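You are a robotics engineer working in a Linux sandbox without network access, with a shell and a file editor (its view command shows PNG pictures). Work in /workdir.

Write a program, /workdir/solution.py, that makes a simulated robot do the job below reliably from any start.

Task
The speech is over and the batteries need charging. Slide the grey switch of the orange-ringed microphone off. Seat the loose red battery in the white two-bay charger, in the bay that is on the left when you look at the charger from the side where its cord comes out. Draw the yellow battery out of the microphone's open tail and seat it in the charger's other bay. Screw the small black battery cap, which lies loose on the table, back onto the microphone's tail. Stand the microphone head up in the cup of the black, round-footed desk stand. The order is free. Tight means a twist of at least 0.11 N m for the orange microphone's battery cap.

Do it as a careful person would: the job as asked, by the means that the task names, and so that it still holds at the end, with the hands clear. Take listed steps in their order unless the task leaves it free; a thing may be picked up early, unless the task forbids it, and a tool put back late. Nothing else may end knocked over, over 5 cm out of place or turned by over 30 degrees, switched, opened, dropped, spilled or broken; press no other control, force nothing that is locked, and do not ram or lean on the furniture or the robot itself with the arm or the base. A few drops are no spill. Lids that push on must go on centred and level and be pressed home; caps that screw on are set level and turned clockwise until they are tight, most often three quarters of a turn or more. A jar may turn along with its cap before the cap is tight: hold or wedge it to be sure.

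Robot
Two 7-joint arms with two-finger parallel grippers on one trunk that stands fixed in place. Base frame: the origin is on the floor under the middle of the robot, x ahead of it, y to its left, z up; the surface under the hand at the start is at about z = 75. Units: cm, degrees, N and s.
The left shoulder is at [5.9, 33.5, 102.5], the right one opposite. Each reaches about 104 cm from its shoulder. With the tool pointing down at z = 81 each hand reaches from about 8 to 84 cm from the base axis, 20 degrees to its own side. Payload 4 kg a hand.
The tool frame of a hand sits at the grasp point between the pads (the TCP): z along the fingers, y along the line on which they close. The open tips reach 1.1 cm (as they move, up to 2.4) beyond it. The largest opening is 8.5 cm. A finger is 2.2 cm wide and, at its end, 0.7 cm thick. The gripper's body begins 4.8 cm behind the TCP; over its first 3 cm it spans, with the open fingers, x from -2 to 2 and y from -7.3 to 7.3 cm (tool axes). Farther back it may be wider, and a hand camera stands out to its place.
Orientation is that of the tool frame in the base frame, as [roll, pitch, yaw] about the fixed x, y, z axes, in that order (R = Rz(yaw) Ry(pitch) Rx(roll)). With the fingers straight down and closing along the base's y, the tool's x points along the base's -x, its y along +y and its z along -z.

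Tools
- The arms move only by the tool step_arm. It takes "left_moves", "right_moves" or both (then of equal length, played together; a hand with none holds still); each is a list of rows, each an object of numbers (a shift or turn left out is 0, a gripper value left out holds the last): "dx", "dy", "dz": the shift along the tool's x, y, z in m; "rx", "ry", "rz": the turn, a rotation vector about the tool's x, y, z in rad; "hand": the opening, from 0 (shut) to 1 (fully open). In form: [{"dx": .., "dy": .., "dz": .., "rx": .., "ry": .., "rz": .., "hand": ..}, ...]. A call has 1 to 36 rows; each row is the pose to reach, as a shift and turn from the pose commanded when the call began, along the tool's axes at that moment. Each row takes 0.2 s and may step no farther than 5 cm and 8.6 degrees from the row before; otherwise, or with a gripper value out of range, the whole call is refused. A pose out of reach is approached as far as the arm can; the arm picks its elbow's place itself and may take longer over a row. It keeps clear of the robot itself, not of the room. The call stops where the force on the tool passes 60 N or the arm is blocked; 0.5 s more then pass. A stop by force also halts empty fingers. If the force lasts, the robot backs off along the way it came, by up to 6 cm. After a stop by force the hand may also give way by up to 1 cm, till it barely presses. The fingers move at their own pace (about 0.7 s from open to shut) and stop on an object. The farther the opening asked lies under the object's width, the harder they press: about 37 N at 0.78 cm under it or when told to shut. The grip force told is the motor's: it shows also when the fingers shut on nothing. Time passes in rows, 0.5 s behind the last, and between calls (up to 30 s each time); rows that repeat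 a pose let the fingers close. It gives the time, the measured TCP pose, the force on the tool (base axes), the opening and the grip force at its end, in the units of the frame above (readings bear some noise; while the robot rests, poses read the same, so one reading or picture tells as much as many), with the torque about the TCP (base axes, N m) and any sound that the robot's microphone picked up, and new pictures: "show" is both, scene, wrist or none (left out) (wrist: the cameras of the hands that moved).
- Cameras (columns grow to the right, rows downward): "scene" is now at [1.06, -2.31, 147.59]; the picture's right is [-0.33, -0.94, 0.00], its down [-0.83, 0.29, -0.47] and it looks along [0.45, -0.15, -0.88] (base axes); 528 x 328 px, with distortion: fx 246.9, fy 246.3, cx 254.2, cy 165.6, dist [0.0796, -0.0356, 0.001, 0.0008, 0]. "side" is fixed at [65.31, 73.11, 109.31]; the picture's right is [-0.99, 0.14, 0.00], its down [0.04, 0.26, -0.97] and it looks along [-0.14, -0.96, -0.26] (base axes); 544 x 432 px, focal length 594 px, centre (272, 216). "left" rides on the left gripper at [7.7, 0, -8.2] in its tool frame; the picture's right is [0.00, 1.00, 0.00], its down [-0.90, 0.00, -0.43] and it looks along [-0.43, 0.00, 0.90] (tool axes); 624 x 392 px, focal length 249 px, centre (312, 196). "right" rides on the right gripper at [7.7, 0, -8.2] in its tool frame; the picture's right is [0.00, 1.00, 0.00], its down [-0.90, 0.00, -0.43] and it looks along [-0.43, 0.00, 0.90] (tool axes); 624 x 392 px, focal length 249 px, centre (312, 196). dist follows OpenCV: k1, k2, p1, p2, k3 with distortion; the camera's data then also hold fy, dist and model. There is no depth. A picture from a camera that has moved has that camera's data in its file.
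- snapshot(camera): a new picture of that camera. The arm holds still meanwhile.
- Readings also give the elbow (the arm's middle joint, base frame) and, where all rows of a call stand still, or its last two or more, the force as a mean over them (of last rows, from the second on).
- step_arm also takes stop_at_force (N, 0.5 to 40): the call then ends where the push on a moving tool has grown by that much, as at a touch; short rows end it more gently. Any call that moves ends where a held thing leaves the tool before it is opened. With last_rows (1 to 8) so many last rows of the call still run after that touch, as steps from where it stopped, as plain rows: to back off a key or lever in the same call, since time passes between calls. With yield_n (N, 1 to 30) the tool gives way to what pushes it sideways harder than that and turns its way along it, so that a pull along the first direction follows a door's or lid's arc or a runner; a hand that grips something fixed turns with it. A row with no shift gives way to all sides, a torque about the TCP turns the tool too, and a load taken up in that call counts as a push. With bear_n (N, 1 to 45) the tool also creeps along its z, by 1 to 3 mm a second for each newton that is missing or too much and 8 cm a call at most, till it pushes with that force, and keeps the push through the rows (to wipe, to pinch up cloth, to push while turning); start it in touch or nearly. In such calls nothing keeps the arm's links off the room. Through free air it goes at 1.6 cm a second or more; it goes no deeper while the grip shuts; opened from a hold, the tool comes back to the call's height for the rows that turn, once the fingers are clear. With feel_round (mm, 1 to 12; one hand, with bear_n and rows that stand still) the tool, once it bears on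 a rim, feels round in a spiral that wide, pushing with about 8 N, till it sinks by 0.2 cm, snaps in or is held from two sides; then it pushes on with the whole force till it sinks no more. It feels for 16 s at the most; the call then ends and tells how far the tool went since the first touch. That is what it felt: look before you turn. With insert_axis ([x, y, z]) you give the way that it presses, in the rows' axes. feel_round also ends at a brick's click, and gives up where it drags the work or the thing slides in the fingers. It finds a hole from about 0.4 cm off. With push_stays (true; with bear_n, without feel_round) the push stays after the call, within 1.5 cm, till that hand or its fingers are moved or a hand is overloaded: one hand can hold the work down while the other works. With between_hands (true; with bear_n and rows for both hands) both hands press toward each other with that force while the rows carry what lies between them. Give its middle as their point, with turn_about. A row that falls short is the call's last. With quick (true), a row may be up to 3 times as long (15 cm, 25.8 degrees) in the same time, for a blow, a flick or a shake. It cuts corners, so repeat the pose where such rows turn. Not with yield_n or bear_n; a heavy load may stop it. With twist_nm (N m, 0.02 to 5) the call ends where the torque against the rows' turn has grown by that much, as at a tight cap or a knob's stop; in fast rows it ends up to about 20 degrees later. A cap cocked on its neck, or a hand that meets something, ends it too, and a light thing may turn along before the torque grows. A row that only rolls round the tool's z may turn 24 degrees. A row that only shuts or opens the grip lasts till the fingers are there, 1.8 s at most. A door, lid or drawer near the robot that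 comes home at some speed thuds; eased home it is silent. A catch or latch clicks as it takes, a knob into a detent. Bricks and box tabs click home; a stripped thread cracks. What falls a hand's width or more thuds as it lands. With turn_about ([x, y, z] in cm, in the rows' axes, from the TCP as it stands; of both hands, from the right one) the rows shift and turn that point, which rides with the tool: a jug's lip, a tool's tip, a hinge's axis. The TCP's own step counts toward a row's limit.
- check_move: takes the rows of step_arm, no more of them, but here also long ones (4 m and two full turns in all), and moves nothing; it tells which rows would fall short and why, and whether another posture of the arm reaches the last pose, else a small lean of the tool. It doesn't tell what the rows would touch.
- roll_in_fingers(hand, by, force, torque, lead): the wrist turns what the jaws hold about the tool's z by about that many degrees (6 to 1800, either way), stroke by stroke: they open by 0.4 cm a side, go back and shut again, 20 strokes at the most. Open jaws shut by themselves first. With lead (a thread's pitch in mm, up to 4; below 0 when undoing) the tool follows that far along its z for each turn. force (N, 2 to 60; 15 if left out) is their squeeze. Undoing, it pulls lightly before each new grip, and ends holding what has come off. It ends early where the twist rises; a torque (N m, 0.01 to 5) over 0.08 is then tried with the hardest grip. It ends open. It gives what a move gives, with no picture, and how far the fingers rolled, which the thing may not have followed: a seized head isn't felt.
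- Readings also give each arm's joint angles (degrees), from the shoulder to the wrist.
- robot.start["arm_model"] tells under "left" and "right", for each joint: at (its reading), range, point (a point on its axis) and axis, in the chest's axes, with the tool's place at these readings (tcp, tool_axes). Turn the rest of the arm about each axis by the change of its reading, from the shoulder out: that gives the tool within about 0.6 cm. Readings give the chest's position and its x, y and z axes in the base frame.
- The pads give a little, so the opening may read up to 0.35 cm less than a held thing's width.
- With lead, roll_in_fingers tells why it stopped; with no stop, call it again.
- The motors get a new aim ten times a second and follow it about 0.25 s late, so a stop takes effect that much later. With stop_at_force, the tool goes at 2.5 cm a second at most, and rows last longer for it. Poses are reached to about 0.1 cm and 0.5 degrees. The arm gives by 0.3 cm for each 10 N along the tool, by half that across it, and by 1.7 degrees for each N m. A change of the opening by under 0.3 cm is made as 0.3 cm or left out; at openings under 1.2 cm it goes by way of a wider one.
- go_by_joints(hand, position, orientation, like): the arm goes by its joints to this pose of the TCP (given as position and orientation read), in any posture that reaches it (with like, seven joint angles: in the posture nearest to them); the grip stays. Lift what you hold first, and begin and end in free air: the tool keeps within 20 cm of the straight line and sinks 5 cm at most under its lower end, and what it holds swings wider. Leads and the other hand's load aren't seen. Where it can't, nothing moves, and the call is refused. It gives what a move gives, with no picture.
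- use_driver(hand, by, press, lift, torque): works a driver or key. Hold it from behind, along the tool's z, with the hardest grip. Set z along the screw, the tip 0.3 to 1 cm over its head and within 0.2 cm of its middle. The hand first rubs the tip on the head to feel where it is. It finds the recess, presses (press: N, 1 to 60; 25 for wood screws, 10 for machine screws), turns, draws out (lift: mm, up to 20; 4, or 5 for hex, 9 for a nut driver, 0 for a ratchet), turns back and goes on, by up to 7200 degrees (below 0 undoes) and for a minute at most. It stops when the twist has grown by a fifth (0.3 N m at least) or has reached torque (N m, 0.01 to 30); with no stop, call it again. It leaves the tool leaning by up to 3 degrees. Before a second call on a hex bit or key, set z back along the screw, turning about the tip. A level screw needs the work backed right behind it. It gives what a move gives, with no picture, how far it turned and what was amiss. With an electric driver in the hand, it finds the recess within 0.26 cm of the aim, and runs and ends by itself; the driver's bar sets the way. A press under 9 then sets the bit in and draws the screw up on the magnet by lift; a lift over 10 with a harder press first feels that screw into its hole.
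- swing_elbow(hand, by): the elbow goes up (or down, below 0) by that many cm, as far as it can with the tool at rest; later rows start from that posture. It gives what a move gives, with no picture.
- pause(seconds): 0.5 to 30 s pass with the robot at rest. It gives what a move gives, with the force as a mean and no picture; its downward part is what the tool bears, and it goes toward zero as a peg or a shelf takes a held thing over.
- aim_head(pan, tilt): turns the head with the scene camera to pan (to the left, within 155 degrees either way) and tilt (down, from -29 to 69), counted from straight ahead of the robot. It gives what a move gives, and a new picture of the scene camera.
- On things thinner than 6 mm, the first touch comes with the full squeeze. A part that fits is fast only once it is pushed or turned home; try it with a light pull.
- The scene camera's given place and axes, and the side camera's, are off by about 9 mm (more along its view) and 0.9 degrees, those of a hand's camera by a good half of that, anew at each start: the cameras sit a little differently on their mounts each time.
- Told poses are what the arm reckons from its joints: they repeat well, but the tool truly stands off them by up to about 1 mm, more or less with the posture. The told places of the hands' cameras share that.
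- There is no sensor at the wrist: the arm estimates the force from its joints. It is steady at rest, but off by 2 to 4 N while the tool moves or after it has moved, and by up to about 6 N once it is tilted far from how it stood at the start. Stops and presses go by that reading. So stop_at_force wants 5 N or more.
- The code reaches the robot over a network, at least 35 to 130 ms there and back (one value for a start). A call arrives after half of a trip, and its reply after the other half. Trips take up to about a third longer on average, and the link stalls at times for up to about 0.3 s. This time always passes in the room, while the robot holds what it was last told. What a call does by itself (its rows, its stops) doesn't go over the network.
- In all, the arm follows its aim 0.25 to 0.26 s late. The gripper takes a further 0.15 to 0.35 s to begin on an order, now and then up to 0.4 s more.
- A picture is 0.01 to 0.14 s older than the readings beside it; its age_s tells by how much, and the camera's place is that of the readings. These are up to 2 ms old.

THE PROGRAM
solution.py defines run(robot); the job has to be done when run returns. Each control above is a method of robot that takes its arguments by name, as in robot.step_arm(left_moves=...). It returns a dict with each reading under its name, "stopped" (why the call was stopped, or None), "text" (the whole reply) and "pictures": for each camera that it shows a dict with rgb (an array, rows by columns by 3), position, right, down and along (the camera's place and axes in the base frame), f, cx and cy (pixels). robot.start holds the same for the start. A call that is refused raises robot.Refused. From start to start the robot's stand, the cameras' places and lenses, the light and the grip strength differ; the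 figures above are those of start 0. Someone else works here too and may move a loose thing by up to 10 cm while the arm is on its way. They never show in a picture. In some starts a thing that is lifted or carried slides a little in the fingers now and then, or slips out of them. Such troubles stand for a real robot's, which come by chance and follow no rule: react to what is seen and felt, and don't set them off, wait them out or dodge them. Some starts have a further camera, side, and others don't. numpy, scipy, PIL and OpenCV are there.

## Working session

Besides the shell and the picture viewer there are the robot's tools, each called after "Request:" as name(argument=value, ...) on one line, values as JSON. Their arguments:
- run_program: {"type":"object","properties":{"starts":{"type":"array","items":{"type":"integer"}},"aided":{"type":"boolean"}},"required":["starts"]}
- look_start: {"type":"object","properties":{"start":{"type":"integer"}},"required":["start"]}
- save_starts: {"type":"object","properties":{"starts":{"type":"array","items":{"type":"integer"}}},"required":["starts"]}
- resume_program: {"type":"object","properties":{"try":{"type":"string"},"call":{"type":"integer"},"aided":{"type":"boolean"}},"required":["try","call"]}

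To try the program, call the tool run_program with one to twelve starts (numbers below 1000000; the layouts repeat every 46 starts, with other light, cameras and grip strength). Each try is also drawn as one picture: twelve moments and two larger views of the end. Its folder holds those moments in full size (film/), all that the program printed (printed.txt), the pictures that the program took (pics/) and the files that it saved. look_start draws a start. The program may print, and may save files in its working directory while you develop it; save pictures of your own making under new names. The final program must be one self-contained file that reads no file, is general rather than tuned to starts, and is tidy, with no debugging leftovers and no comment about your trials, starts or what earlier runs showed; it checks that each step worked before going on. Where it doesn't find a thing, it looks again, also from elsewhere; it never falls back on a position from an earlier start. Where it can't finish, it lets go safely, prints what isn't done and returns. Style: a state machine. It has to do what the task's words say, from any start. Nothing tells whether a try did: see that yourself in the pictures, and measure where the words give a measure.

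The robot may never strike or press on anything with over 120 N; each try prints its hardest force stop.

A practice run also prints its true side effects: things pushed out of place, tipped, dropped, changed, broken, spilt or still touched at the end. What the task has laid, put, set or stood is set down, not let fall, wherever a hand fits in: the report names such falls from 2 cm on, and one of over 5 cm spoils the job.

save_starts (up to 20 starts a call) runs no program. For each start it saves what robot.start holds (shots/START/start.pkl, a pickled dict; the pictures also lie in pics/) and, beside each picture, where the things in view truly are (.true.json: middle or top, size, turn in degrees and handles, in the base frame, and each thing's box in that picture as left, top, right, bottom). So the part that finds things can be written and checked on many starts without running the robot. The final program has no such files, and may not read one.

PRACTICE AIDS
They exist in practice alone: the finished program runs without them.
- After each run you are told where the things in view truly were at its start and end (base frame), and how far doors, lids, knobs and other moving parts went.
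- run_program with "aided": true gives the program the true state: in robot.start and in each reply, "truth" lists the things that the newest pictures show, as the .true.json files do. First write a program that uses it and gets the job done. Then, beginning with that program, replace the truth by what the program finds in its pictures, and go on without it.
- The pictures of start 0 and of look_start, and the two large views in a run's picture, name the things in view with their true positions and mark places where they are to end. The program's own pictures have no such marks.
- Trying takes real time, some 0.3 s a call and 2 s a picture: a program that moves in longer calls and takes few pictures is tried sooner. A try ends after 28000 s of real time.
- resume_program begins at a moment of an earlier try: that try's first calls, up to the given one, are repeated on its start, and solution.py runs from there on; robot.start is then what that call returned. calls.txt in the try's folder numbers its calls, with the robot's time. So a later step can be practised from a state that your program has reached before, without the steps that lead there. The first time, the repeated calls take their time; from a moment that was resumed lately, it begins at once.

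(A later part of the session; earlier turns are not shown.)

Request:
run_program(starts=[0], aided=true)

```text
start 0: the program ran to its end; ended at 185 s after 91 calls; force stops 0; side effects: none; picture: runs/019_start0/film.png
truly, at the start (base frame, cm): orange microphone switch middle [60.0, -16.9, 79.3], slid to 1.0 (shut 0.0, open 1.0); rechargeable cell middle [55.4, 7.5, 75.7], turned -170.0 degrees; right charger bay top [43.0, 11.7, 76.8], turned 90.0 degrees; rechargeable cell middle [60.0, -7.0, 76.6], turned -90.0 degrees; left charger bay top [43.0, 6.3, 76.8], turned 90.0 degrees; orange-ringed microphone middle [60.0, -16.3, 77.1], turned -90.0 degrees; cup of the desk stand top [77.0, 15.0, 77.0], turned 180.0 degrees; reset key middle [41.0, -36.2, 80.8], slid to -0.0 (shut 0.0, open 0.2); timer power switch middle [45.9, -36.6, 77.5], slid to 0.0 (shut 0.0, open 1.2); cell charger middle [43.0, 9.0, 76.5], turned 90.0 degrees; applause cassette middle [48.2, 26.0, 75.6], turned -90.0 degrees; start and stop key middle [41.0, -40.8, 80.8], slid to -0.0 (shut 0.0, open 0.2); pen pot middle [27.0, 32.0, 79.9], turned 180.0 degrees; charger cord middle [28.2, 11.3, 76.5]; rubber stamp middle [61.0, 20.0, 78.8], turned -90.0 degrees; timer plug middle [25.0, -15.0, 79.2], turned 180.0 degrees
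truly, at the end (base frame, cm): rechargeable cell middle [43.0, 11.6, 77.5], turned 90.0 degrees; right charger bay top [42.9, 11.8, 76.8], turned 90.0 degrees; rechargeable cell middle [60.4, -7.0, 76.4], turned -172.0 degrees; left charger bay top [42.9, 6.4, 76.8], turned 90.0 degrees; orange-ringed microphone middle [60.7, -16.3, 77.1], turned -171.0 degrees; cup of the desk stand top [77.0, 15.0, 77.0], turned 180.0 degrees; cell charger middle [42.9, 9.1, 76.5], turned 90.0 degrees; charger cord middle [28.2, 11.4, 76.5]; applause cassette middle [48.2, 26.0, 75.6], turned -90.0 degrees; rubber stamp middle [61.0, 20.0, 78.8], turned -90.0 degrees; charger plug middle [25.0, -5.0, 79.2], turned 180.0 degrees; pen pot middle [27.0, 32.0, 79.9], turned 180.0 degrees; reset key middle [41.0, -36.2, 80.8], slid to -0.0 (shut 0.0, open 0.2); start and stop key middle [41.0, -40.8, 80.8], slid to -0.0 (shut 0.0, open 0.2); ink pad lid middle [52.4, 37.0, 75.5], turned to 175.0 degrees (shut 0.0, open 175.0); voting card middle [44.0, 40.0, 75.2], its own corners [[47.1, 35.9, 75.0], [46.5, 44.4, 75.0], [41.0, 44.0, 75.0], [41.6, 35.6, 75.0]], 100% lying open
truly, parts that move: orange microphone switch slides from 0 (shut) to 10 (open) mm: 10 at the start, -0 to 10 on the way, -0 at the end; reset key slides from 0 (shut) to 2 (open) mm: -0 at the start, -0 to -0 on the way, -0 at the end; timer power switch slides from 0 (shut) to 12 (open) mm: 0 at the start, 0 to 0 on the way, 0 at the end; start and stop key slides from 0 (shut) to 2 (open) mm: -0 at the start, -0 to -0 on the way, -0 at the end; speech length dial turns from 0 (shut) to 180 (open) degrees: 0 at the start, 0 to 0 on the way, 0 at the end; ink pad lid turns from 0 (shut) to 175 (open) degrees: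 175 at the start, 175 to 175 on the way, 175 at the end; ballot box lid turns from 0 (shut) to 105 (open) degrees: -0 at the start, -0 to -0 on the way, -0 at the end
STOPPED at setback
```

```bash
cd /workdir; dev/lg 019 seat_cell 170 200| grep -v TRUTH | tail -n +4 | head -130
```

```text
#63 t=134 step L [42.97, 11.6, 81.53] [180, 0, 180] F=[0.2, 0.4, 1.8] w=1.4 
   confirm(True,[0.08 0.02]) charger pics [64] score 0.39 p=[43.02  8.99 74.92] z=[0. 0. 1.] x=[-1. -0.  0.]
   confirm(True,[0.06 1.69]) red battery pics [64] score 0.26 p=[43.05 11.61 79.67] z=[-1.    0.   -0.03] x=[-0.03 -0.    1.  ]
   hold left p=[-0.07 -0.03  1.91] z=[ 1.   -0.    0.03]
#65 t=135 step L [42.97, 11.64, 81.26] [-180, -2, 180] F=[-0.3, 0.3, 2.3] w=1.4 
#66 t=139 step stop=7 L [43.0, 11.63, 80.11] [-180, -1, 180] F=[-1.4, 0.6, 2.3] w=1.4 stopped in row 14 (left hand): the force on the tool changed by as much as was asked
#67 t=142 step stop=22 L [43.0, 11.64, 79.72] [-180, -2, -180] F=[-1.0, 0.6, 1.5] w=1.4 stopped in row 12 (left hand): the force on the tool changed by as much as was ask
#68 t=143 step L [42.91, 11.69, 79.73] [180, -2, -180] F=[-0.7, 0.5, 1.4] w=2.59 
#69 t=144 step L [43.04, 11.69, 82.27] [-180, -2, -180] F=[-0.1, 1.2, -0.7] w=2.59 
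=== press_cell (call 69, cpu 14)
#71 t=146 step L [42.98, 11.79, 82.93] [-180, 0, -180] F=[-1.1, 1.3, -0.1] w=0.0 
   way left no 0/2 cost -0.22 cpu 0.1
#72 t=146 step L [42.97, 11.79, 82.92] [-180, 0, -180] F=[-1.3, 1.2, -0.1] w=0.0 
   confirm(True,[0.19 0.01]) charger pics [73] score 0.43 p=[42.93  9.16 74.93] z=[0. 0. 1.] x=[-1. -0.  0.]
#74 t=147 step L [42.78, 11.93, 81.7] [-180, 0, -180] F=[-0.2, -0.1, 1.3] w=0.0 
#75 t=148 step L [43.02, 11.78, 81.9] [180, 0, -180] F=[-0.1, -0.3, 1.1] w=0.0 
#76 t=152 step stop=24 L [43.03, 11.66, 80.55] [-180, 0, 180] F=[-2.6, 1.5, 23.0] w=0.0 
#77 t=153 step L [43.03, 11.83, 81.81] [180, 0, -180] F=[-0.8, -0.6, -0.2] w=0.0 
#78 t=157 step stop=6 L [43.02, 11.81, 80.62] [180, 0, -180] F=[-0.7, 0.4, 0.8] w=0.0 stopped in row 16 (left hand): the force on the tool changed by as much as was asked
#79 t=159 step L [42.85, 11.77, 84.45] [180, 0, -180] F=[-0.3, -0.6, -0.8] w=0.0 
#80 t=160 step L [42.88, 11.76, 81.81] [180, 0, -180] F=[0.0, -0.3, -0.1] w=0.0 
#81 t=165 step stop=40 L [42.9, 11.85, 80.56] [180, 0, -180] F=[-5.0, 5.9, 29.3] w=0.0 
#82 t=166 step stop=40 L [42.9, 11.85, 80.56] [180, 0, -180] F=[-6.5, 7.8, 38.3] w=0.0 
#83 t=167 step L [42.92, 11.82, 81.75] [-180, 0, -180] F=[-0.3, 0.9, -0.4] w=0.0 
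#84 t=171 step stop=6 L [42.89, 11.82, 80.6] [-180, 0, -180] F=[1.1, 0.7, 0.8] w=0.0 stopped in row 15 (left hand): the force on the tool changed by as much as was asked;
#85 t=172 step L [42.96, 11.84, 84.49] [180, 0, 180] F=[0.2, 1.5, -1.0] w=0.0 
#86 t=173 step L [42.89, 11.81, 81.7] [180, 0, 180] F=[1.2, 1.1, -0.7] w=0.0 
#87 t=178 step stop=40 L [42.98, 11.83, 80.58] [180, 0, 180] F=[-4.9, 7.0, 29.5] w=0.0 
#88 t=179 step stop=40 L [42.98, 11.82, 80.58] [180, 0, 180] F=[-6.5, 8.6, 38.6] w=0.0 
#89 t=180 step L [42.99, 11.85, 81.8] [180, 0, 180] F=[0.0, 2.0, -1.8] w=0.0 
#90 t=184 step stop=6 L [42.95, 11.78, 80.61] [180, 0, 180] F=[-0.9, 2.3, 0.8] w=0.0 stopped in row 15 (left hand): the force on the tool changed by as much as was asked;
#91 t=184 step L [42.95, 11.84, 84.51] [180, 0, -180] F=[-0.5, 1.7, -0.1] w=0.0 
!!! SETBACK the red battery does not go home in its bay
```

```bash
cd /workdir/dev; ls; wc -l p*.py; cat p1*.py p2*.py p3*.py
```

```text
build.py
dev.json
fake.py
lg
lib0.py
m.py
mont.py
off.py
p1_geometry.py
p2_kinematics.py
p3_rig.py
p4_shapes.py
p5_calibration.py
p6_finding.py
p7_room.py
p8_hands.py
p9_job.py
rp.py
show.py
survey.py
t_kin.py
tail_dev.py
xp.py
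  134 p1_geometry.py
   71 p2_kinematics.py
  261 p3_rig.py
  211 p4_shapes.py
   84 p5_calibration.py
  247 p6_finding.py
   80 p7_room.py
  154 p8_hands.py
  548 p9_job.py
 1790 total
from collections import Counter, namedtuple
from copy import copy
from enum import Enum, auto
from functools import cached_property
from itertools import combinations, product
from operator import itemgetter

import cv2
import numpy as np
from scipy.ndimage import gaussian_filter1d
from scipy.optimize import least_squares
from scipy.spatial.transform import Rotation

X, Y, Z = np.eye(3)
first = itemgetter(0)


# ---------------------------------------------------------------- geometry (cm, degrees)

def unit(v):
    v = np.asarray(v, float)
    return v / np.maximum(np.linalg.norm(v, axis=-1, keepdims=True), 1e-12)


def norm(v):
    return float(np.linalg.norm(v))


def flat(v):
    return np.array([v[0], v[1], 0.0])


def at_height(p, z):
    return np.array([p[0], p[1], z], float)


def heading(degrees):
    return np.array([np.cos(np.radians(degrees)), np.sin(np.radians(degrees)), 0.0])


def bearing(v):
    return float(np.degrees(np.arctan2(v[1], v[0])))


def angle_between(a, b):
    return float(np.degrees(np.arccos(np.clip(unit(a) @ unit(b), -1, 1))))


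def turn(axis, degrees):
    return Rotation.from_rotvec(unit(axis) * np.radians(degrees)).as_matrix()


def swing(a, b):
    """The smallest rotation that takes direction a to direction b."""
    axis = np.cross(unit(a), unit(b))
    if norm(axis) < 1e-9:
        axis = axes_from(a)[:, 0]
    return turn(axis, angle_between(a, b))


def axes_from(z, x=None):
    """A rotation matrix with the given z axis, and its x axis as near to x as it can be."""
    z = unit(z)
    if x is None:
        x = X if abs(z[0]) < 0.8 else Y
    x = unit(x - z * (x @ z))
    return np.column_stack([x, np.cross(z, x), z])


class Pose:
    """A rigid placement: position p and rotation matrix R."""

    def __init__(self, p, R=None):
        self.p = np.array(p, float)
        self.R = np.eye(3) if R is None else np.array(R, float)

    x = property(lambda self: self.R[:, 0])
    y = property(lambda self: self.R[:, 1])
    z = property(lambda self: self.R[:, 2])

    def __matmul__(self, other):
        return Pose(self.p + self.R @ other.p, self.R @ other.R)

    def inverse(self):
        return Pose(-self.R.T @ self.p, self.R.T)

    def to_world(self, points):
        return np.asarray(points, float) @ self.R.T + self.p

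    def to_local(self, points):
        return (np.asarray(points, float) - self.p) @ self.R

    def shifted(self, by):
        return Pose(self.p + by, self.R)

    def raised(self, by):
        return self.shifted(by * Z)

    def backed(self, by):
        return self.shifted(-by * self.z)

    def at(self, p):
        return Pose(p, self.R)

    def turned(self, R, about=None):
        about = self.p if about is None else about
        return Pose(about + R @ (self.p - about), R @ self.R)

    def nudged(self, step):
        """Shifted and turned along its own axes by six numbers (cm, radians)."""
        return self @ Pose(step[:3], Rotation.from_rotvec(step[3:]).as_matrix())

    def euler(self):
        """Roll, pitch and yaw."""
        roll, yaw = np.arctan2(self.R[2, 1], self.R[2, 2]), np.arctan2(self.R[1, 0], self.R[0, 0])
        return np.degrees([roll, -np.arcsin(np.clip(self.R[2, 0], -1, 1)), yaw]).tolist()

    def gap(self, other):
        """Distance and angle to another pose."""
        angle = Rotation.from_matrix(self.R.T @ other.R).magnitude()
        return norm(self.p - other.p), float(np.degrees(angle))


def between(a, b, extra_roll=0.0, step=3.5, angle=7.5):
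    """Poses from a (left out) to b: a straight line, a swing of z and a roll about z."""
    tilt = Rotation.from_matrix(swing(a.z, b.z)).as_rotvec()
    rest = (swing(a.z, b.z) @ a.R).T @ b.R
    roll = np.degrees(np.arctan2(rest[1, 0], rest[0, 0])) + extra_roll
    total = abs(roll) + np.degrees(norm(tilt))
    n = int(max(1, np.ceil(norm(b.p - a.p) / step), np.ceil(total / angle)))
    return [Pose(a.p + (b.p - a.p) * f, Rotation.from_rotvec(tilt * f).as_matrix() @ a.R @ turn(Z, roll * f))
            for f in np.arange(1, n + 1) / n]


# ---------------------------------------------------------------- arm kinematics

class Kinematics:
    """Forward and inverse kinematics of one arm, for many postures at once."""

    SEEDS = np.array([[swivel, 45, twist, 85, 0, bend, roll]
                      for swivel, twist in ((-45, -75), (-20, -45), (0, -15), (20, 10), (45, 40))
                      for bend in (55, -50) for roll in (-120, 0, 120)], float)

    def __init__(self, model, chest):
        self.rest = np.array(model["at"], float)
        self.low, self.high = np.array(model["range"], float).T
        self.points = chest.to_world(model["point"])
        self.axes = unit(np.array(model["axis"]) @ chest.R.T)
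        tool_axes = np.array(model["tool_axes"])
        self.tool = chest @ Pose(model["tcp"], axes_from(tool_axes[2], tool_axes[0]))
        self.shoulder = self.points[1]
        self.outward = np.sign(self.shoulder[1])
        self.skews = [np.cross(np.eye(3), axis) for axis in self.axes]

    def forward(self, q):
        """Tool positions and rotations, and the joints' points and axes."""
        R = np.tile(np.eye(3), (len(q), 1, 1))
        t = np.zeros((len(q), 3))
        points, axes = [], []
        for point, axis, K, a in zip(self.points, self.axes, self.skews, np.radians(q - self.rest).T):
            points.append(R @ point + t)
            axes.append(R @ axis)
            R = R @ (np.eye(3) + np.sin(a)[:, None, None] * K + (1 - np.cos(a))[:, None, None] * (K @ K))
            t = points[-1] - R @ point
        return R @ self.tool.p + t, R @ self.tool.R, np.stack(points, 1), np.stack(axes, 1)

    def strain(self, q, elbow):
        """How awkward postures are: joints near their ends, shoulder or wrist flipped, elbow low or inward."""
        ends = np.exp((self.low + 12 - q) / 12) + np.exp((q - self.high + 12) / 12)
        flipped = np.exp((5 - q[:, 1]) / 10) + np.exp((np.abs(q[:, 4]) - 110) / 15)
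        sag = np.exp((self.shoulder[2] + 2 - elbow[:, 2]) / 8)
        tuck = np.exp((-22 - self.outward * (elbow[:, 1] - self.shoulder[1])) / 8)
        return ends.sum(1) + flipped + sag + tuck

    def solve(self, q, pose, rounds):
        """Bring postures to a pose by the least joint motion, as the arm does. Also gives their strain,
        which is infinite where the pose is out of reach."""
        for i in range(rounds + 1):
            p, R, points, axes = self.forward(q)
            miss = np.hstack([(pose.p - p) / 30, Rotation.from_matrix(pose.R @ R.transpose(0, 2, 1)).as_rotvec()])
            if i == rounds:
                return q, np.where(np.linalg.norm(miss, axis=1) < 0.01, self.strain(q, points[:, 3]), np.inf)
            J = np.concatenate([np.cross(axes, p[:, None] - points) / 30, axes], 2)
            step = np.degrees(J @ np.linalg.solve(J.transpose(0, 2, 1) @ J + 1e-3 * np.eye(6), miss[..., None]))[..., 0]
            step *= 25 / np.maximum(25, np.abs(step).max(1, keepdims=True))
            q = np.clip(q + step, self.low + 1, self.high - 1)

    def follow(self, q, poses):
        """For each posture, the worst strain that it meets in running through closely spaced poses."""
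        worst = np.zeros(len(q))
        for pose in poses:
            q, strain = self.solve(q, pose, 3)
            worst = np.maximum(worst, strain)
            if not np.isfinite(worst).any():
                break
        return worst

    def best_posture(self, entry, poses=()):
        """The posture at the entry pose from which the poses are easiest to run through, and that strain."""
        q, strain = self.solve(self.SEEDS, entry, 16)
        q, strain = q[np.isfinite(strain)], strain[np.isfinite(strain)]
        if not len(q):
            return None, np.inf
        strain = np.maximum(strain, self.follow(q, poses))
        return q[np.argmin(strain)], float(strain.min())
# ---------------------------------------------------------------- the robot

class Setback(Exception):
    """A step did not work out. The machine looks at the table again and decides what to do."""


TABLE = 75.0
CROSSING = TABLE + 22
WRIST_BEHIND, WRIST_REACH = 31.0, 68.0
FULL_OPENING = 8.5
CAMERA_MOUNT = Pose([7.7, 0.0, -8.2], axes_from([-0.4313, 0.0, 0.9022], Y))
Way = namedtuple("Way", "cost arm number plan posture")


def tip_reach(opening):
    """How far the fingertips stand beyond the TCP at an opening; they swing on links 5.7 cm long."""
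    return 5.715 * np.sqrt(1 - (opening / 11.43 - 0.103) ** 2) - 3.285


def blur(image, sigma):
    return cv2.GaussianBlur(image, (0, 0), sigma)


def sample(image, pixels, how=cv2.INTER_LINEAR):
    """The image's values at a two-dimensional array of pixel positions; zero outside it."""
    return cv2.remap(image, np.clip(pixels, -99, 9999).astype(np.float32), None, how)


class Picture:
    """A hand camera's picture, with the tool pose that it was taken from."""

    def __init__(self, arm, data):
        self.arm = arm
        self.rgb = np.asarray(data["rgb"])
        self.f, self.centre = data["f"], np.array([data["cx"], data["cy"]]) - 0.5
        self.told, self.opening = arm.told_pose, arm.opening

    tool = property(lambda self: self.told.shifted(self.arm.offset))
    camera = property(lambda self: self.tool @ self.arm.mount)

    @cached_property
    def clear(self):
        """Which pixels the camera's own gripper leaves free."""
        inner, tip = self.opening / 2, tip_reach(self.opening)
        pad = [(x, y, z) for x in (-1.2, 1.2) for y, z in ((inner, tip), (inner + 0.9, tip), (inner, tip - 4.5),
                                                         (inner + 1.9, tip - 4.5))]
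        links = [(x, y, z) for x in (-2, 2) for y, z in ((inner, tip - 4.3), (inner + 2.4, tip - 4.7),
                                                        (0.6, -6.5), (5.8 + inner / 4, -6.5))]
        palm = [(x, y, z) for x in (-2, 2) for y in (0, 4) for z in (-4.8, -7)]
        mask = np.full(self.rgb.shape[:2], 1, np.uint8)
        for part, side in product((pad, links, palm), (1, -1)):
            corners = self.project(self.tool.to_world(np.array(part) * [1, side, 1]))
            cv2.fillConvexPoly(mask, cv2.convexHull(np.rint(corners).astype(np.int32)), 0)
        return cv2.erode(mask, np.ones((5, 5), np.uint8), borderValue=0) > 0

    @cached_property
    def tones(self):
        """The colours, relative to the picture's usual brightness."""
        return self.rgb.astype(np.float32) / float(np.clip(np.median(self.rgb[self.clear]), 40, 105))

    @cached_property
    def edges(self):
        """Sharp edges in brightness or colour, as vectors up to 1 long at twice the angle of their normal."""
        rgb = self.rgb.astype(np.float32)
        grey = rgb.mean(2)
        level = blur(grey, 5) + 25
        power, field = 0, 0
        for channel in (blur(grey, 0.7), blur(rgb[..., 0] - rgb[..., 2], 1.1), blur(rgb[..., 0] - rgb[..., 1], 1.1)):
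            gx, gy = cv2.Scharr(channel, -1, 1, 0) / level, cv2.Scharr(channel, -1, 0, 1) / level
            usual = np.median((gx * gx + gy * gy)[self.clear]) + 1e-3
            power = power + (gx * gx + gy * gy) / usual
            field = field + np.dstack([gx * gx - gy * gy, 2 * gx * gy]) / usual
        field = field / (cv2.dilate(power, np.ones((5, 5), np.uint8)) + 16)[..., None]
        return (field - 0.7 * blur(field, 4)) * self.clear[..., None]

    def sees(self, points):
        return sample(self.clear.astype(np.uint8), self.project(points)[None], cv2.INTER_NEAREST)[0] > 0

    def colours(self, points):
        """The tones at those of the points that are in view."""
        return sample(self.tones, self.project(points)[None])[0][self.sees(points)]

    def project(self, points):
        local = self.camera.to_local(points)
        return local[..., :2] / np.maximum(local[..., 2:], 0.1) * self.f + self.centre

    def rays(self, pixels):
        slopes = (np.asarray(pixels, float) - self.centre) / self.f
        return unit(np.concatenate([slopes, np.ones_like(slopes[..., :1])], -1) @ self.camera.R.T)

    def on_level(self, pixels, z):
        """Where the rays through pixels meet the level plane at height z."""
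        rays, origin = self.rays(pixels), self.camera.p
        return origin + rays * (z - origin[2]) / np.minimum(rays[..., 2:], -1e-3)


class Arm:
    """One arm with its gripper and camera. Its load is the thing that it grips, hold that thing's pose in the
    tool's axes, and origin the pose in which it lay, if it has been lifted from there."""

    def __init__(self, rig, name):
        self.rig, self.name = rig, name
        readings = rig.readings
        chest = Pose(readings["chest position"], np.array(readings["chest axes"]).T)
        self.kinematics = Kinematics(readings["arm_model"][name], chest)
        camera = readings["pictures"][name]
        told = Pose(camera["position"], axes_from(camera["along"], np.array(camera["right"])))
        self.mount = self.told_mount = self.told_pose.inverse() @ told
        self.offset = np.zeros(3)
        self.aim = self.pose
        self.busy = False
        self.load = self.hold = self.origin = None

    def read(self, key):
        return self.rig.readings[f"{self.name}_{key}"]

    @property
    def told_pose(self):
        return Pose(self.read("position"), Rotation.from_euler("xyz", self.read("orientation"), True).as_matrix())

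    pose = property(lambda self: self.told_pose.shifted(self.offset))
    opening = property(lambda self: float(self.read("grip_width")))
    joints = property(lambda self: np.array(self.read("joint angles"), float))
    force = property(lambda self: np.array(self.read("wrist_force"), float))

    def rows(self, poses, opening=None):
        here, rows = self.aim.inverse(), []
        for pose in poses:
            step = here @ pose
            values = [*step.p / 100, *Rotation.from_matrix(step.R).as_rotvec()]
            rows.append(dict(zip(("dx", "dy", "dz", "rx", "ry", "rz"), map(float, values))))
            if opening is not None:
                rows[-1]["hand"] = float(np.clip(opening / FULL_OPENING, 0, 1))
        return {f"{self.name}_moves": rows}

    def run(self, poses, opening=None, **options):
        """Play poses as rows. Gives the reason why they were stopped, or None."""
        for i in range(0, len(poses), 22):
            part = poses[i:i + 22]
            stopped = self.rig.call("step_arm", **self.rows(part, opening), **options)["stopped"]
            if stopped:
                self.aim = self.pose
                return stopped
            self.aim = part[-1]
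        return None

    def path(self, targets, extra_roll=0.0, step=3.5, angle=7.5, start=None):
        """Poses along straight lines through the targets; the extra roll goes into the leg that turns most."""
        legs = list(zip([start or self.aim] + targets[:-1], targets))
        longest = int(np.argmax([a.gap(b)[1] for a, b in legs]))
        return [pose for i, (a, b) in enumerate(legs) for pose in between(a, b, extra_roll * (i == longest), step, angle)]

    def allows(self, poses):
        """Whether the arm can play these poses from where it stands."""
        stride = max(3, -(-len(poses) // 36))
        try:
            reply = self.rig.call("check_move", **self.rows(poses[::-1][::stride][::-1]))
        except Setback:
            return False
        return "fall short" not in reply["text"]

    def play(self, poses, opening=None):
        """Play poses in free air and make sure that the last one is reached."""
        stopped = self.run(poses, opening)
        distance, angle = self.pose.gap(poses[-1])
        if distance > 0.15 or angle > 0.7:
            self.aim = self.pose
            if not stopped and distance < 1.5 and angle < 6:
                stopped = self.run(between(self.aim, poses[-1], step=0.5, angle=2))
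                distance, angle = self.pose.gap(poses[-1])
        if stopped or distance > 0.5 or angle > 2:
            self.aim = self.pose
            raise Setback(f"the {self.name} arm did not get to its pose ({stopped or 'out of reach'})")

    def move(self, *targets, opening=None, step=3.5, angle=7.5):
        self.play(self.path(list(targets), step=step, angle=angle), opening)

    def overhead(self, pose):
        """The pose raised to the height for crossing the table, and drawn in if that is too far to reach."""
        raised = pose.at(at_height(pose.p, max(pose.p[2], CROSSING)))
        wrist = raised.p - WRIST_BEHIND * raised.z - self.kinematics.shoulder
        room = np.sqrt(max(WRIST_REACH ** 2 - wrist[2] ** 2, 0.0))
        return raised.shifted(-unit(flat(wrist)) * max(norm(flat(wrist)) - room, 0.0))

    def cross(self, pose, posture):
        """Rise, and go to a high pose in the given posture; along a straight line if the robot refuses that."""
        if self.aim.p[2] < CROSSING - 5:
            self.move(self.overhead(self.aim))
        try:
            reply = self.rig.call("go_by_joints", hand=self.name, position=(pose.p - self.offset).tolist(),
                                  orientation=pose.euler(), like=posture.tolist())
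        except Setback:
            ways = [self.path([pose], roll) for roll in (0, -360, 360)]
            self.play(min(ways, key=lambda way: self.kinematics.follow(self.joints[None], way)[0]))
        else:
            self.aim = pose if self.pose.gap(pose)[0] < 0.3 else self.pose
            if reply["stopped"]:
                raise Setback(f"the {self.name} arm was stopped on its way ({reply['stopped']})")

    def strain(self, poses):
        """How awkward it would be to go through the poses from here."""
        return self.kinematics.follow(self.joints[None], self.path(poses, step=8, angle=15))[0]

    def ways(self, plans, costs):
        """For each plan (a list of poses) within reach, the way to begin it in a posture that suits all of it."""
        for number, (plan, cost) in enumerate(zip(plans, costs)):
            distance, angle = self.aim.gap(plan[0])
            if distance < 7 and angle < 40:
                yield Way(self.strain(plan) + cost - 0.5, self, number, plan, None)
            entry = self.overhead(plan[0])
            posture, strain = self.kinematics.best_posture(entry, self.path(plan, step=8, angle=15, start=entry))
            yield Way(strain + cost, self, number, plan, posture)

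    def begin(self, way, opening):
        """Go to the first pose of a way's plan from above. Gives False if the robot says that it can't play the plan."""
        if way.posture is not None:
            self.cross(self.overhead(way.plan[0]), way.posture)
        if len(way.plan) == 1 and way.plan[0].gap(self.aim)[0] < 0.1 and opening is None:
            return True
        if not self.allows(self.path(way.plan)):
            return False
        self.move(way.plan[0], opening=opening)
        return True

    def feel(self, target, force, step=0.25):
        """Go slowly toward a pose. Gives True if a touch ended the move."""
        return self.run(between(self.aim, target, step=step), stop_at_force=force) is not None

    def grip(self, opening):
        self.run([self.aim], opening)
        return self.opening

    def let_go(self, back=4.0):
        """Open the fingers a little, if they may hold something, and draw back along them."""
        if self.opening > 0.5:
            self.grip(self.opening + 1.2)
        self.busy, self.load, self.origin = False, None, None
        self.move(self.aim.backed(back), step=1.5)

    def picture(self):
        reply = self.rig.call("snapshot", camera=self.name)
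        return Picture(self, reply["pictures"][self.name])


class Rig:
    """The robot's controls and its newest readings."""

    def __init__(self, robot):
        self.robot = robot
        self.readings = dict(robot.start)
        self.left, self.right = Arm(self, "left"), Arm(self, "right")

    def call(self, control, **arguments):
        try:
            reply = getattr(self.robot, control)(**arguments)
        except self.robot.Refused as refusal:
            raise Setback(f"{control} was refused: {refusal}") from None
        self.readings.update(reply)
        return reply
```

```bash
cd /workdir/dev; cat p4*.py p5*.py
```

```text
# ---------------------------------------------------------------- shapes, and fitting them to pictures

def circle(centre, radius, spacing, R=np.eye(3)):
    """Points and tangents of a circle about the z axis of R."""
    angles = np.linspace(0, 2 * np.pi, max(8, int(2 * np.pi * radius / spacing)), endpoint=False)
    spokes = np.column_stack([np.cos(angles), np.sin(angles), 0 * angles]) @ R.T
    return centre + radius * spokes, np.cross(R[:, 2], spokes)


def line(a, b, spacing):
    """Points and tangents of a straight edge."""
    a, b = np.array(a, float), np.array(b, float)
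    n = max(1, round(norm(b - a) / spacing))
    return a + np.outer((np.arange(n) + 0.5) / n, b - a), np.tile(unit(b - a), (n, 1))


def lattice(low, high, spacing):
    """Points that fill a box."""
    steps = [np.linspace(a, b, int(np.ceil((b - a) / spacing)) + 1) for a, b in zip(low, high)]
    return np.stack(np.meshgrid(*steps), -1).reshape(-1, 3)


class Shape:
    """A solid that can tell which of its edges are seen from where."""

    def outline(self, eye, spacing):
        points, tangents = map(np.vstack, zip(*self.edges(eye, spacing)))
        on_the_way = points[:, None] + unit(eye - points)[:, None] * np.geomspace(0.15, 14, 14)[:, None]
        seen = ~self.contains(on_the_way).any(1)
        return points[seen], tangents[seen]


class Turned(Shape):
    """A solid of revolution about z: the corners (z, radius) of its profile, rings marked on it, maybe a ball."""

    def __init__(self, profile, rings=(), ball=None):
        self.profile, self.ball = np.array(profile, float), ball
        self.rings = list(profile) + list(rings)

    def radius(self, z):
        return np.interp(z, *self.profile.T, left=0, right=0)

    def contains(self, points):
        inside = np.hypot(points[..., 0], points[..., 1]) < self.radius(points[..., 2]) - 0.03
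        if self.ball:
            inside |= np.linalg.norm(points - self.ball[0] * Z, axis=-1) < self.ball[1] - 0.03
        return inside

    @cached_property
    def bulk(self):
        """Points that fill the solid."""
        wide, ends = max(self.profile[:, 1]), self.profile[[0, -1], 0]
        if self.ball:
            wide, ends = self.ball[1], (ends[0], sum(self.ball))
        points = lattice((-wide, -wide, ends[0]), (wide, wide, ends[1]), 0.45)
        return points[self.contains(points)]

    def facing(self, eye, low, high):
        """Points on the side that faces the eye, between two heights."""
        spokes = [heading(bearing(eye) + a) for a in (-40, -20, 20, 40)]
        return np.array([z * Z + spoke * self.radius(z) for z in np.linspace(low, high, 5) for spoke in spokes])

    def edges(self, eye, spacing):
        for z, radius in self.rings:
            yield circle(z * Z, radius, spacing)
        for (z0, r0), (z1, r1) in zip(self.profile, self.profile[1:]):
            if z1 - z0 > 0.5:
                cosine = (r0 + (r1 - r0) / (z1 - z0) * (eye[2] - z0)) / max(norm(eye[:2]), 1e-6)
                for side in (1, -1) if abs(cosine) < 0.9 else ():
                    spoke = heading(bearing(eye) + side * np.degrees(np.arccos(cosine)))
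                    yield line(z0 * Z + r0 * spoke, z1 * Z + r1 * spoke, spacing)
        if self.ball:
            centre, radius = self.ball[0] * Z, self.ball[1]
            sine = min(radius / norm(eye - centre), 0.99)
            yield circle(centre + unit(eye - centre) * radius * sine, radius * np.sqrt(1 - sine ** 2), spacing,
                         axes_from(eye - centre))


class ChargerShape(Shape):
    """Origin on the table, x toward the cord."""

    HALF, TOP = np.array([5.0, 5.5]), 1.8
    MARKS = np.array([[4.3, y, 1.83] for y in (-3.7, -1.7, 1.7, 3.7)] + [[3.63, y, 1.8] for y in (-2.7, 2.7)])
    bulk = lattice((*-HALF, 3.2), (*HALF, 3.2), 0.45)

    def contains(self, points):
        return (np.abs(points[..., :2]) < self.HALF - 0.1).all(-1) & (points[..., 2] < self.TOP - 0.05)

    def edges(self, eye, spacing):
        for z, inset in ((0.05, 0.0), (self.TOP, 0.07)):
            x, y = self.HALF - inset
            for side in (1, -1):
                yield line((side * x, 0.6 - y, z), (side * x, y - 0.6, z), spacing)
                yield line((0.6 - x, side * y, z), (x - 0.6, side * y, z), spacing)
        for lamp in self.MARKS[:4]:
            yield circle(lamp, 0.24, spacing)


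class Fingers(Shape):
    """The two finger pads at an opening, in tool axes."""

    def __init__(self, opening):
        self.inner, self.tip = opening / 2, tip_reach(opening)

    def contains(self, points):
        return np.zeros(points.shape[:-1], bool)

    def edges(self, eye, spacing):
        tip, root = self.tip, self.tip - 3.7
        for pad, near, far in np.outer((1, -1), self.inner + np.array([0, 0.15, 0.68])):
            for x, y in ((-1.05, pad), (1.1, near), (1.1, far)):
                yield line((x, y, root + 0.1), (x, y, tip - 0.1), spacing)
            yield line((-1, pad, tip), (1, pad, tip), spacing)
            for z in (tip, root):
                yield line((1.1, near, z), (1.1, far, z), spacing / 2)


CELL = Turned([(-2.4, 0.71), (2.33, 0.71)], rings=[(1.2, 0.71)])
CAP = Turned([(-1.72, 1.63), (1.8, 1.63)])
MICROPHONE = Turned([(0, 1.18), (1.05, 1.18), (1.06, 1.63), (15.1, 1.87), (15.9, 1.89)], ball=(18.0, 2.53))
CAPPED = Turned([(-2.65, 1.63), (0.95, 1.63), (15.1, 1.87), (15.9, 1.89)], ball=MICROPHONE.ball)
STAND = Turned([(0, 6.2), (0.76, 6.15), (1.85, 2.36), (9.47, 2.36)], rings=[(9.47, 1.94)])


def trace(shape, pose, picture, density=3.0):
    """The shape's visible edges: points in space, and their normals in the picture."""
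    eye = pose.to_local(picture.camera.p)
    points, tangents = shape.outline(eye, density * norm(eye) / picture.f)
    points = pose.to_world(points)
    along = unit(picture.project(points + 0.01 * tangents @ pose.R.T) - picture.project(points))
    return points, along[:, ::-1] * [1, -1]


def agreement(field, pixels, normals, how=cv2.INTER_LINEAR):
    """How well edges at pixels (one row for each normal) lie across their normals."""
    doubled = np.column_stack([normals[:, 0] ** 2 - normals[:, 1] ** 2, 2 * normals[:, 0] * normals[:, 1]])
    return (sample(field, pixels, how) * doubled[:, None]).sum(-1)


def slides(reach, *directions):
    return [[*reach * unit(direction), 0, 0, 0] for direction in directions]


def pivots(degrees, *axes, lever=(0, 0, 0)):
    """Freedoms to turn about axes through a point, from which the lever leads to the shape's origin."""
    return [np.radians(degrees) * np.append(np.cross(unit(axis), lever), unit(axis)) for axis in axes]


def fit(shape, pose, pictures, freedoms):
    """Move a shape so that its outline lies on the pictures' edges. The freedoms (slides and pivots)
    say how far it may go. Gives the pose and how well it agrees with the pictures (0 to about 0.7)."""
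    random = np.random.default_rng(0)
    freedoms, quality = np.array(freedoms, float), 0.0
    for count in (2500, 400):
        slopes, profiles, traced = [], [], []
        for picture in pictures:
            points, normals = trace(shape, pose, picture)
            seen = picture.sees(points)
            if seen.sum() > 8:
                points, normals = points[seen], normals[seen]
                pixels = picture.project(points)
                motions = freedoms[:, None, :3] + np.cross(freedoms[:, None, 3:], points - pose.p)
                slopes.append(((picture.project(points + 0.01 * motions) - pixels) * normals).sum(-1) / 0.01)
                traced.append((picture, pixels, normals))
        if not traced:
            return pose, 0.0
        slopes = np.hstack(slopes)
        reach = int(min(np.abs(slopes).sum(0).max(), 60)) + 4
        offsets = np.arange(-4 * reach, 4 * reach + 1) / 4
        for picture, pixels, normals in traced:
            across = pixels[:, None] + offsets[:, None] * normals[:, None]
            profiles.append(agreement(picture.edges, across, normals, cv2.INTER_CUBIC))
        profiles = np.vstack(profiles).astype(np.float32)
        pixel = 1 / np.maximum(np.sqrt((slopes ** 2).mean(1)), 1)
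        rows = np.arange(len(profiles))
        trials = random.uniform(-1, 1, (count, len(freedoms)))
        for spread in (2.0, 1.4, 1.0, 0.7, 0.5, 0.35, 0.25, 0.15):
            smooth = gaussian_filter1d(profiles, 3 * spread, axis=1)
            columns = np.clip(np.rint(4 * (trials @ slopes + reach)).astype(int), 0, 8 * reach)
            scores = smooth[rows, columns].mean(1) - 0.002 * (trials ** 2).sum(1)
            best = trials[np.argsort(-scores)[:int(8 + 20 * spread)]]
            trials = np.repeat(best, 8, 0)
            trials = np.vstack([best, trials + random.normal(size=trials.shape) * pixel * 0.7 * spread])
        step = best[:4].mean(0) @ freedoms
        pose = pose.turned(Rotation.from_rotvec(step[3:]).as_matrix()).shifted(step[:3])
        freedoms, quality = freedoms * np.minimum(2.5 * pixel, 1)[:, None], float(scores.max()) * min(1, len(rows) / 40)
    return pose, quality


def scan(shape, pose, pictures, grid):
    """A map of how well the pictures agree with the shape when it is shifted to each point of a grid."""
    total, count = np.zeros((2, *grid.xy.shape[:2]))
    places, tile = grid.points(pose.p[2]), int(7 / grid.step)
    for picture in pictures:
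        field, clear = blur(picture.edges, 1.4), picture.clear.astype(np.uint8)
        for i, j in product(*[range(0, size, tile) for size in total.shape]):
            block = places[i:i + tile, j:j + tile]
            shifts = block.reshape(-1, 3) - block.mean((0, 1))
            if picture.sees(block.reshape(-1, 3)).any():
                points, normals = trace(shape, pose.at(block.mean((0, 1))), picture, density=4.5)
                pixels = picture.project(points[:, None] + shifts)
                total[i:i + tile, j:j + tile] += agreement(field, pixels, normals).mean(0).reshape(block.shape[:2])
                count[i:i + tile, j:j + tile] += sample(clear, pixels, cv2.INTER_NEAREST).mean(0).reshape(block.shape[:2])
    return total / (count + 0.7)


def peaks(image, grid, number, apart=2.0):
    """The places of a map's highest peaks."""
    size = 2 * int(apart / grid.step) + 1
    tops = np.argwhere((image == cv2.dilate(image, np.ones((size, size), np.uint8))) & (image > 0))
    return [grid.xy[i, j] for i, j in tops[np.argsort(-image[tuple(tops.T)])[:number]]]
# ---------------------------------------------------------------- finding the cameras' true places

class TableGrid:
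    """A raster of points over the part of the table that the hands can work on."""

    def __init__(self, step, low=(20, -50), high=(100, 50)):
        self.step, self.low = step, np.array(low, float)
        self.xy = np.stack(np.meshgrid(*[np.arange(a, b, step) for a, b in zip(low, high)], indexing="ij"), -1)

    def points(self, z):
        return np.concatenate([self.xy, np.full_like(self.xy[..., :1], z)], -1)

    def view(self, picture, image, z=TABLE):
        """An image of a picture as seen from straight above on a level plane, and where that is valid."""
        pixels = picture.project(self.points(z)).astype(np.float32)
        clear = cv2.remap(picture.clear.astype(np.uint8), pixels, None, cv2.INTER_NEAREST) > 0
        return cv2.remap(image, pixels, None, cv2.INTER_LINEAR, borderMode=cv2.BORDER_REPLICATE), clear

    def index(self, points):
        cells = np.rint((np.asarray(points)[..., :2] - self.low) / self.step).astype(int)
        return tuple(np.moveaxis(np.clip(cells, 0, np.array(self.xy.shape[:2]) - 1), -1, 0))


def table_pattern(picture, grid):
    """The fine pattern of the table top at even contrast, and where it is seen."""
    grey, clear = grid.view(picture, np.log(picture.rgb.astype(np.float32).mean(2) + 10))
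    pattern = blur(grey, 1.0) - blur(grey, 3.5)
    pattern /= np.sqrt(blur(pattern ** 2, 4) + 0.004 ** 2)
    steep = unit(picture.camera.p - grid.points(TABLE))[..., 2] > 0.6
    return pattern, clear & steep


def match_patterns(one, other, reach, half=16):
    """Pairs of raster positions at which two table patterns show the same spot."""
    (a, a_seen), (b, b_seen) = one, other
    both = cv2.erode((a_seen & b_seen).astype(np.uint8), np.ones((2 * half + 1,) * 2, np.uint8), borderValue=0)
    edge, pairs = half + reach, []
    for i, j in np.argwhere(both[edge:-edge:half, edge:-edge:half]) * half + edge:
        score = cv2.matchTemplate(b[i - edge:i + edge + 1, j - edge:j + edge + 1],
                                  a[i - half:i + half + 1, j - half:j + half + 1], cv2.TM_CCOEFF_NORMED)
        u, v = np.unravel_index(np.argmax(score), score.shape)
        if score[u, v] > 0.6 and 0 < u < 2 * reach and 0 < v < 2 * reach:
            peak = [0.5 * (low - high) / (low - 2 * middle + high - 1e-9)
                    for low, middle, high in (score[u - 1:u + 2, v], score[u, v - 1:v + 2])]
            pairs.append([(i, j), (i + u - reach + peak[0], j + v - reach + peak[1])])
    return np.array(pairs, float).reshape(-1, 2, 2)


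def find_fingers(pictures):
    """Where one camera sees the tool's origin, in its own axes, and how surely."""
    blend = copy(pictures[0])
    blend.rgb, blend.clear = np.mean([picture.rgb for picture in pictures], 0), np.ones_like(blend.clear)
    tool, quality = fit(Fingers(blend.opening), blend.tool, [blend], slides(0.4, *blend.tool.R.T))
    return blend.camera.to_local(tool.p), quality


def calibrate(pictures):
    """Correct the hand cameras' mounts and the arms' told places, so that all pictures agree about the pattern
    on the table top and show the fingers where they are. Gives the disagreement that remains."""
    grid = TableGrid(0.14)
    arms = list(dict.fromkeys(picture.arm for picture in pictures))
    spread = np.tile([0.5] * 3 + [0.01] * 3 + [0.03] * 3, len(arms))
    shifts, fingers = np.zeros_like(spread), {}
    for reach, tolerance in ((20, 0.3), (5, 0.08), (4, 0.08)):
        patterns = [table_pattern(picture, grid) for picture in pictures]
        matches = []
        for (a, one), (b, other) in combinations(zip(pictures, patterns), 2):
            spots = grid.low + grid.step * match_patterns(one, other, reach)
            spots = np.concatenate([spots, np.full((len(spots), 2, 1), TABLE)], 2)
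            matches.append((a, a.project(spots[:, 0]), b, b.project(spots[:, 1])))

        def disagreement(shifts):
            for arm, shift in zip(arms, shifts.reshape(-1, 9)):
                arm.mount, arm.offset = arm.told_mount.nudged(shift[:6]), shift[6:]
            apart = np.concatenate([(a.on_level(u, TABLE) - b.on_level(v, TABLE))[:, :2].ravel() for a, u, b, v in matches])
            beside = [20 * arm.mount.to_world(seen) for arm, (seen, quality) in fingers.items() if quality > 0.3]
            softened = np.sign(apart) * tolerance * np.sqrt(np.log1p((apart / tolerance) ** 2))
            return np.concatenate([softened, 0.2 * shifts / spread, *beside])

        shifts = least_squares(disagreement, shifts, x_scale=spread, ftol=1e-5).x
        left_over = disagreement(shifts)
        if reach == 5:
            fingers = {arm: find_fingers([picture for picture in pictures if picture.arm is arm]) for arm in arms}
    return float(np.median(np.abs(left_over))) if len(left_over) > 200 else np.inf
```

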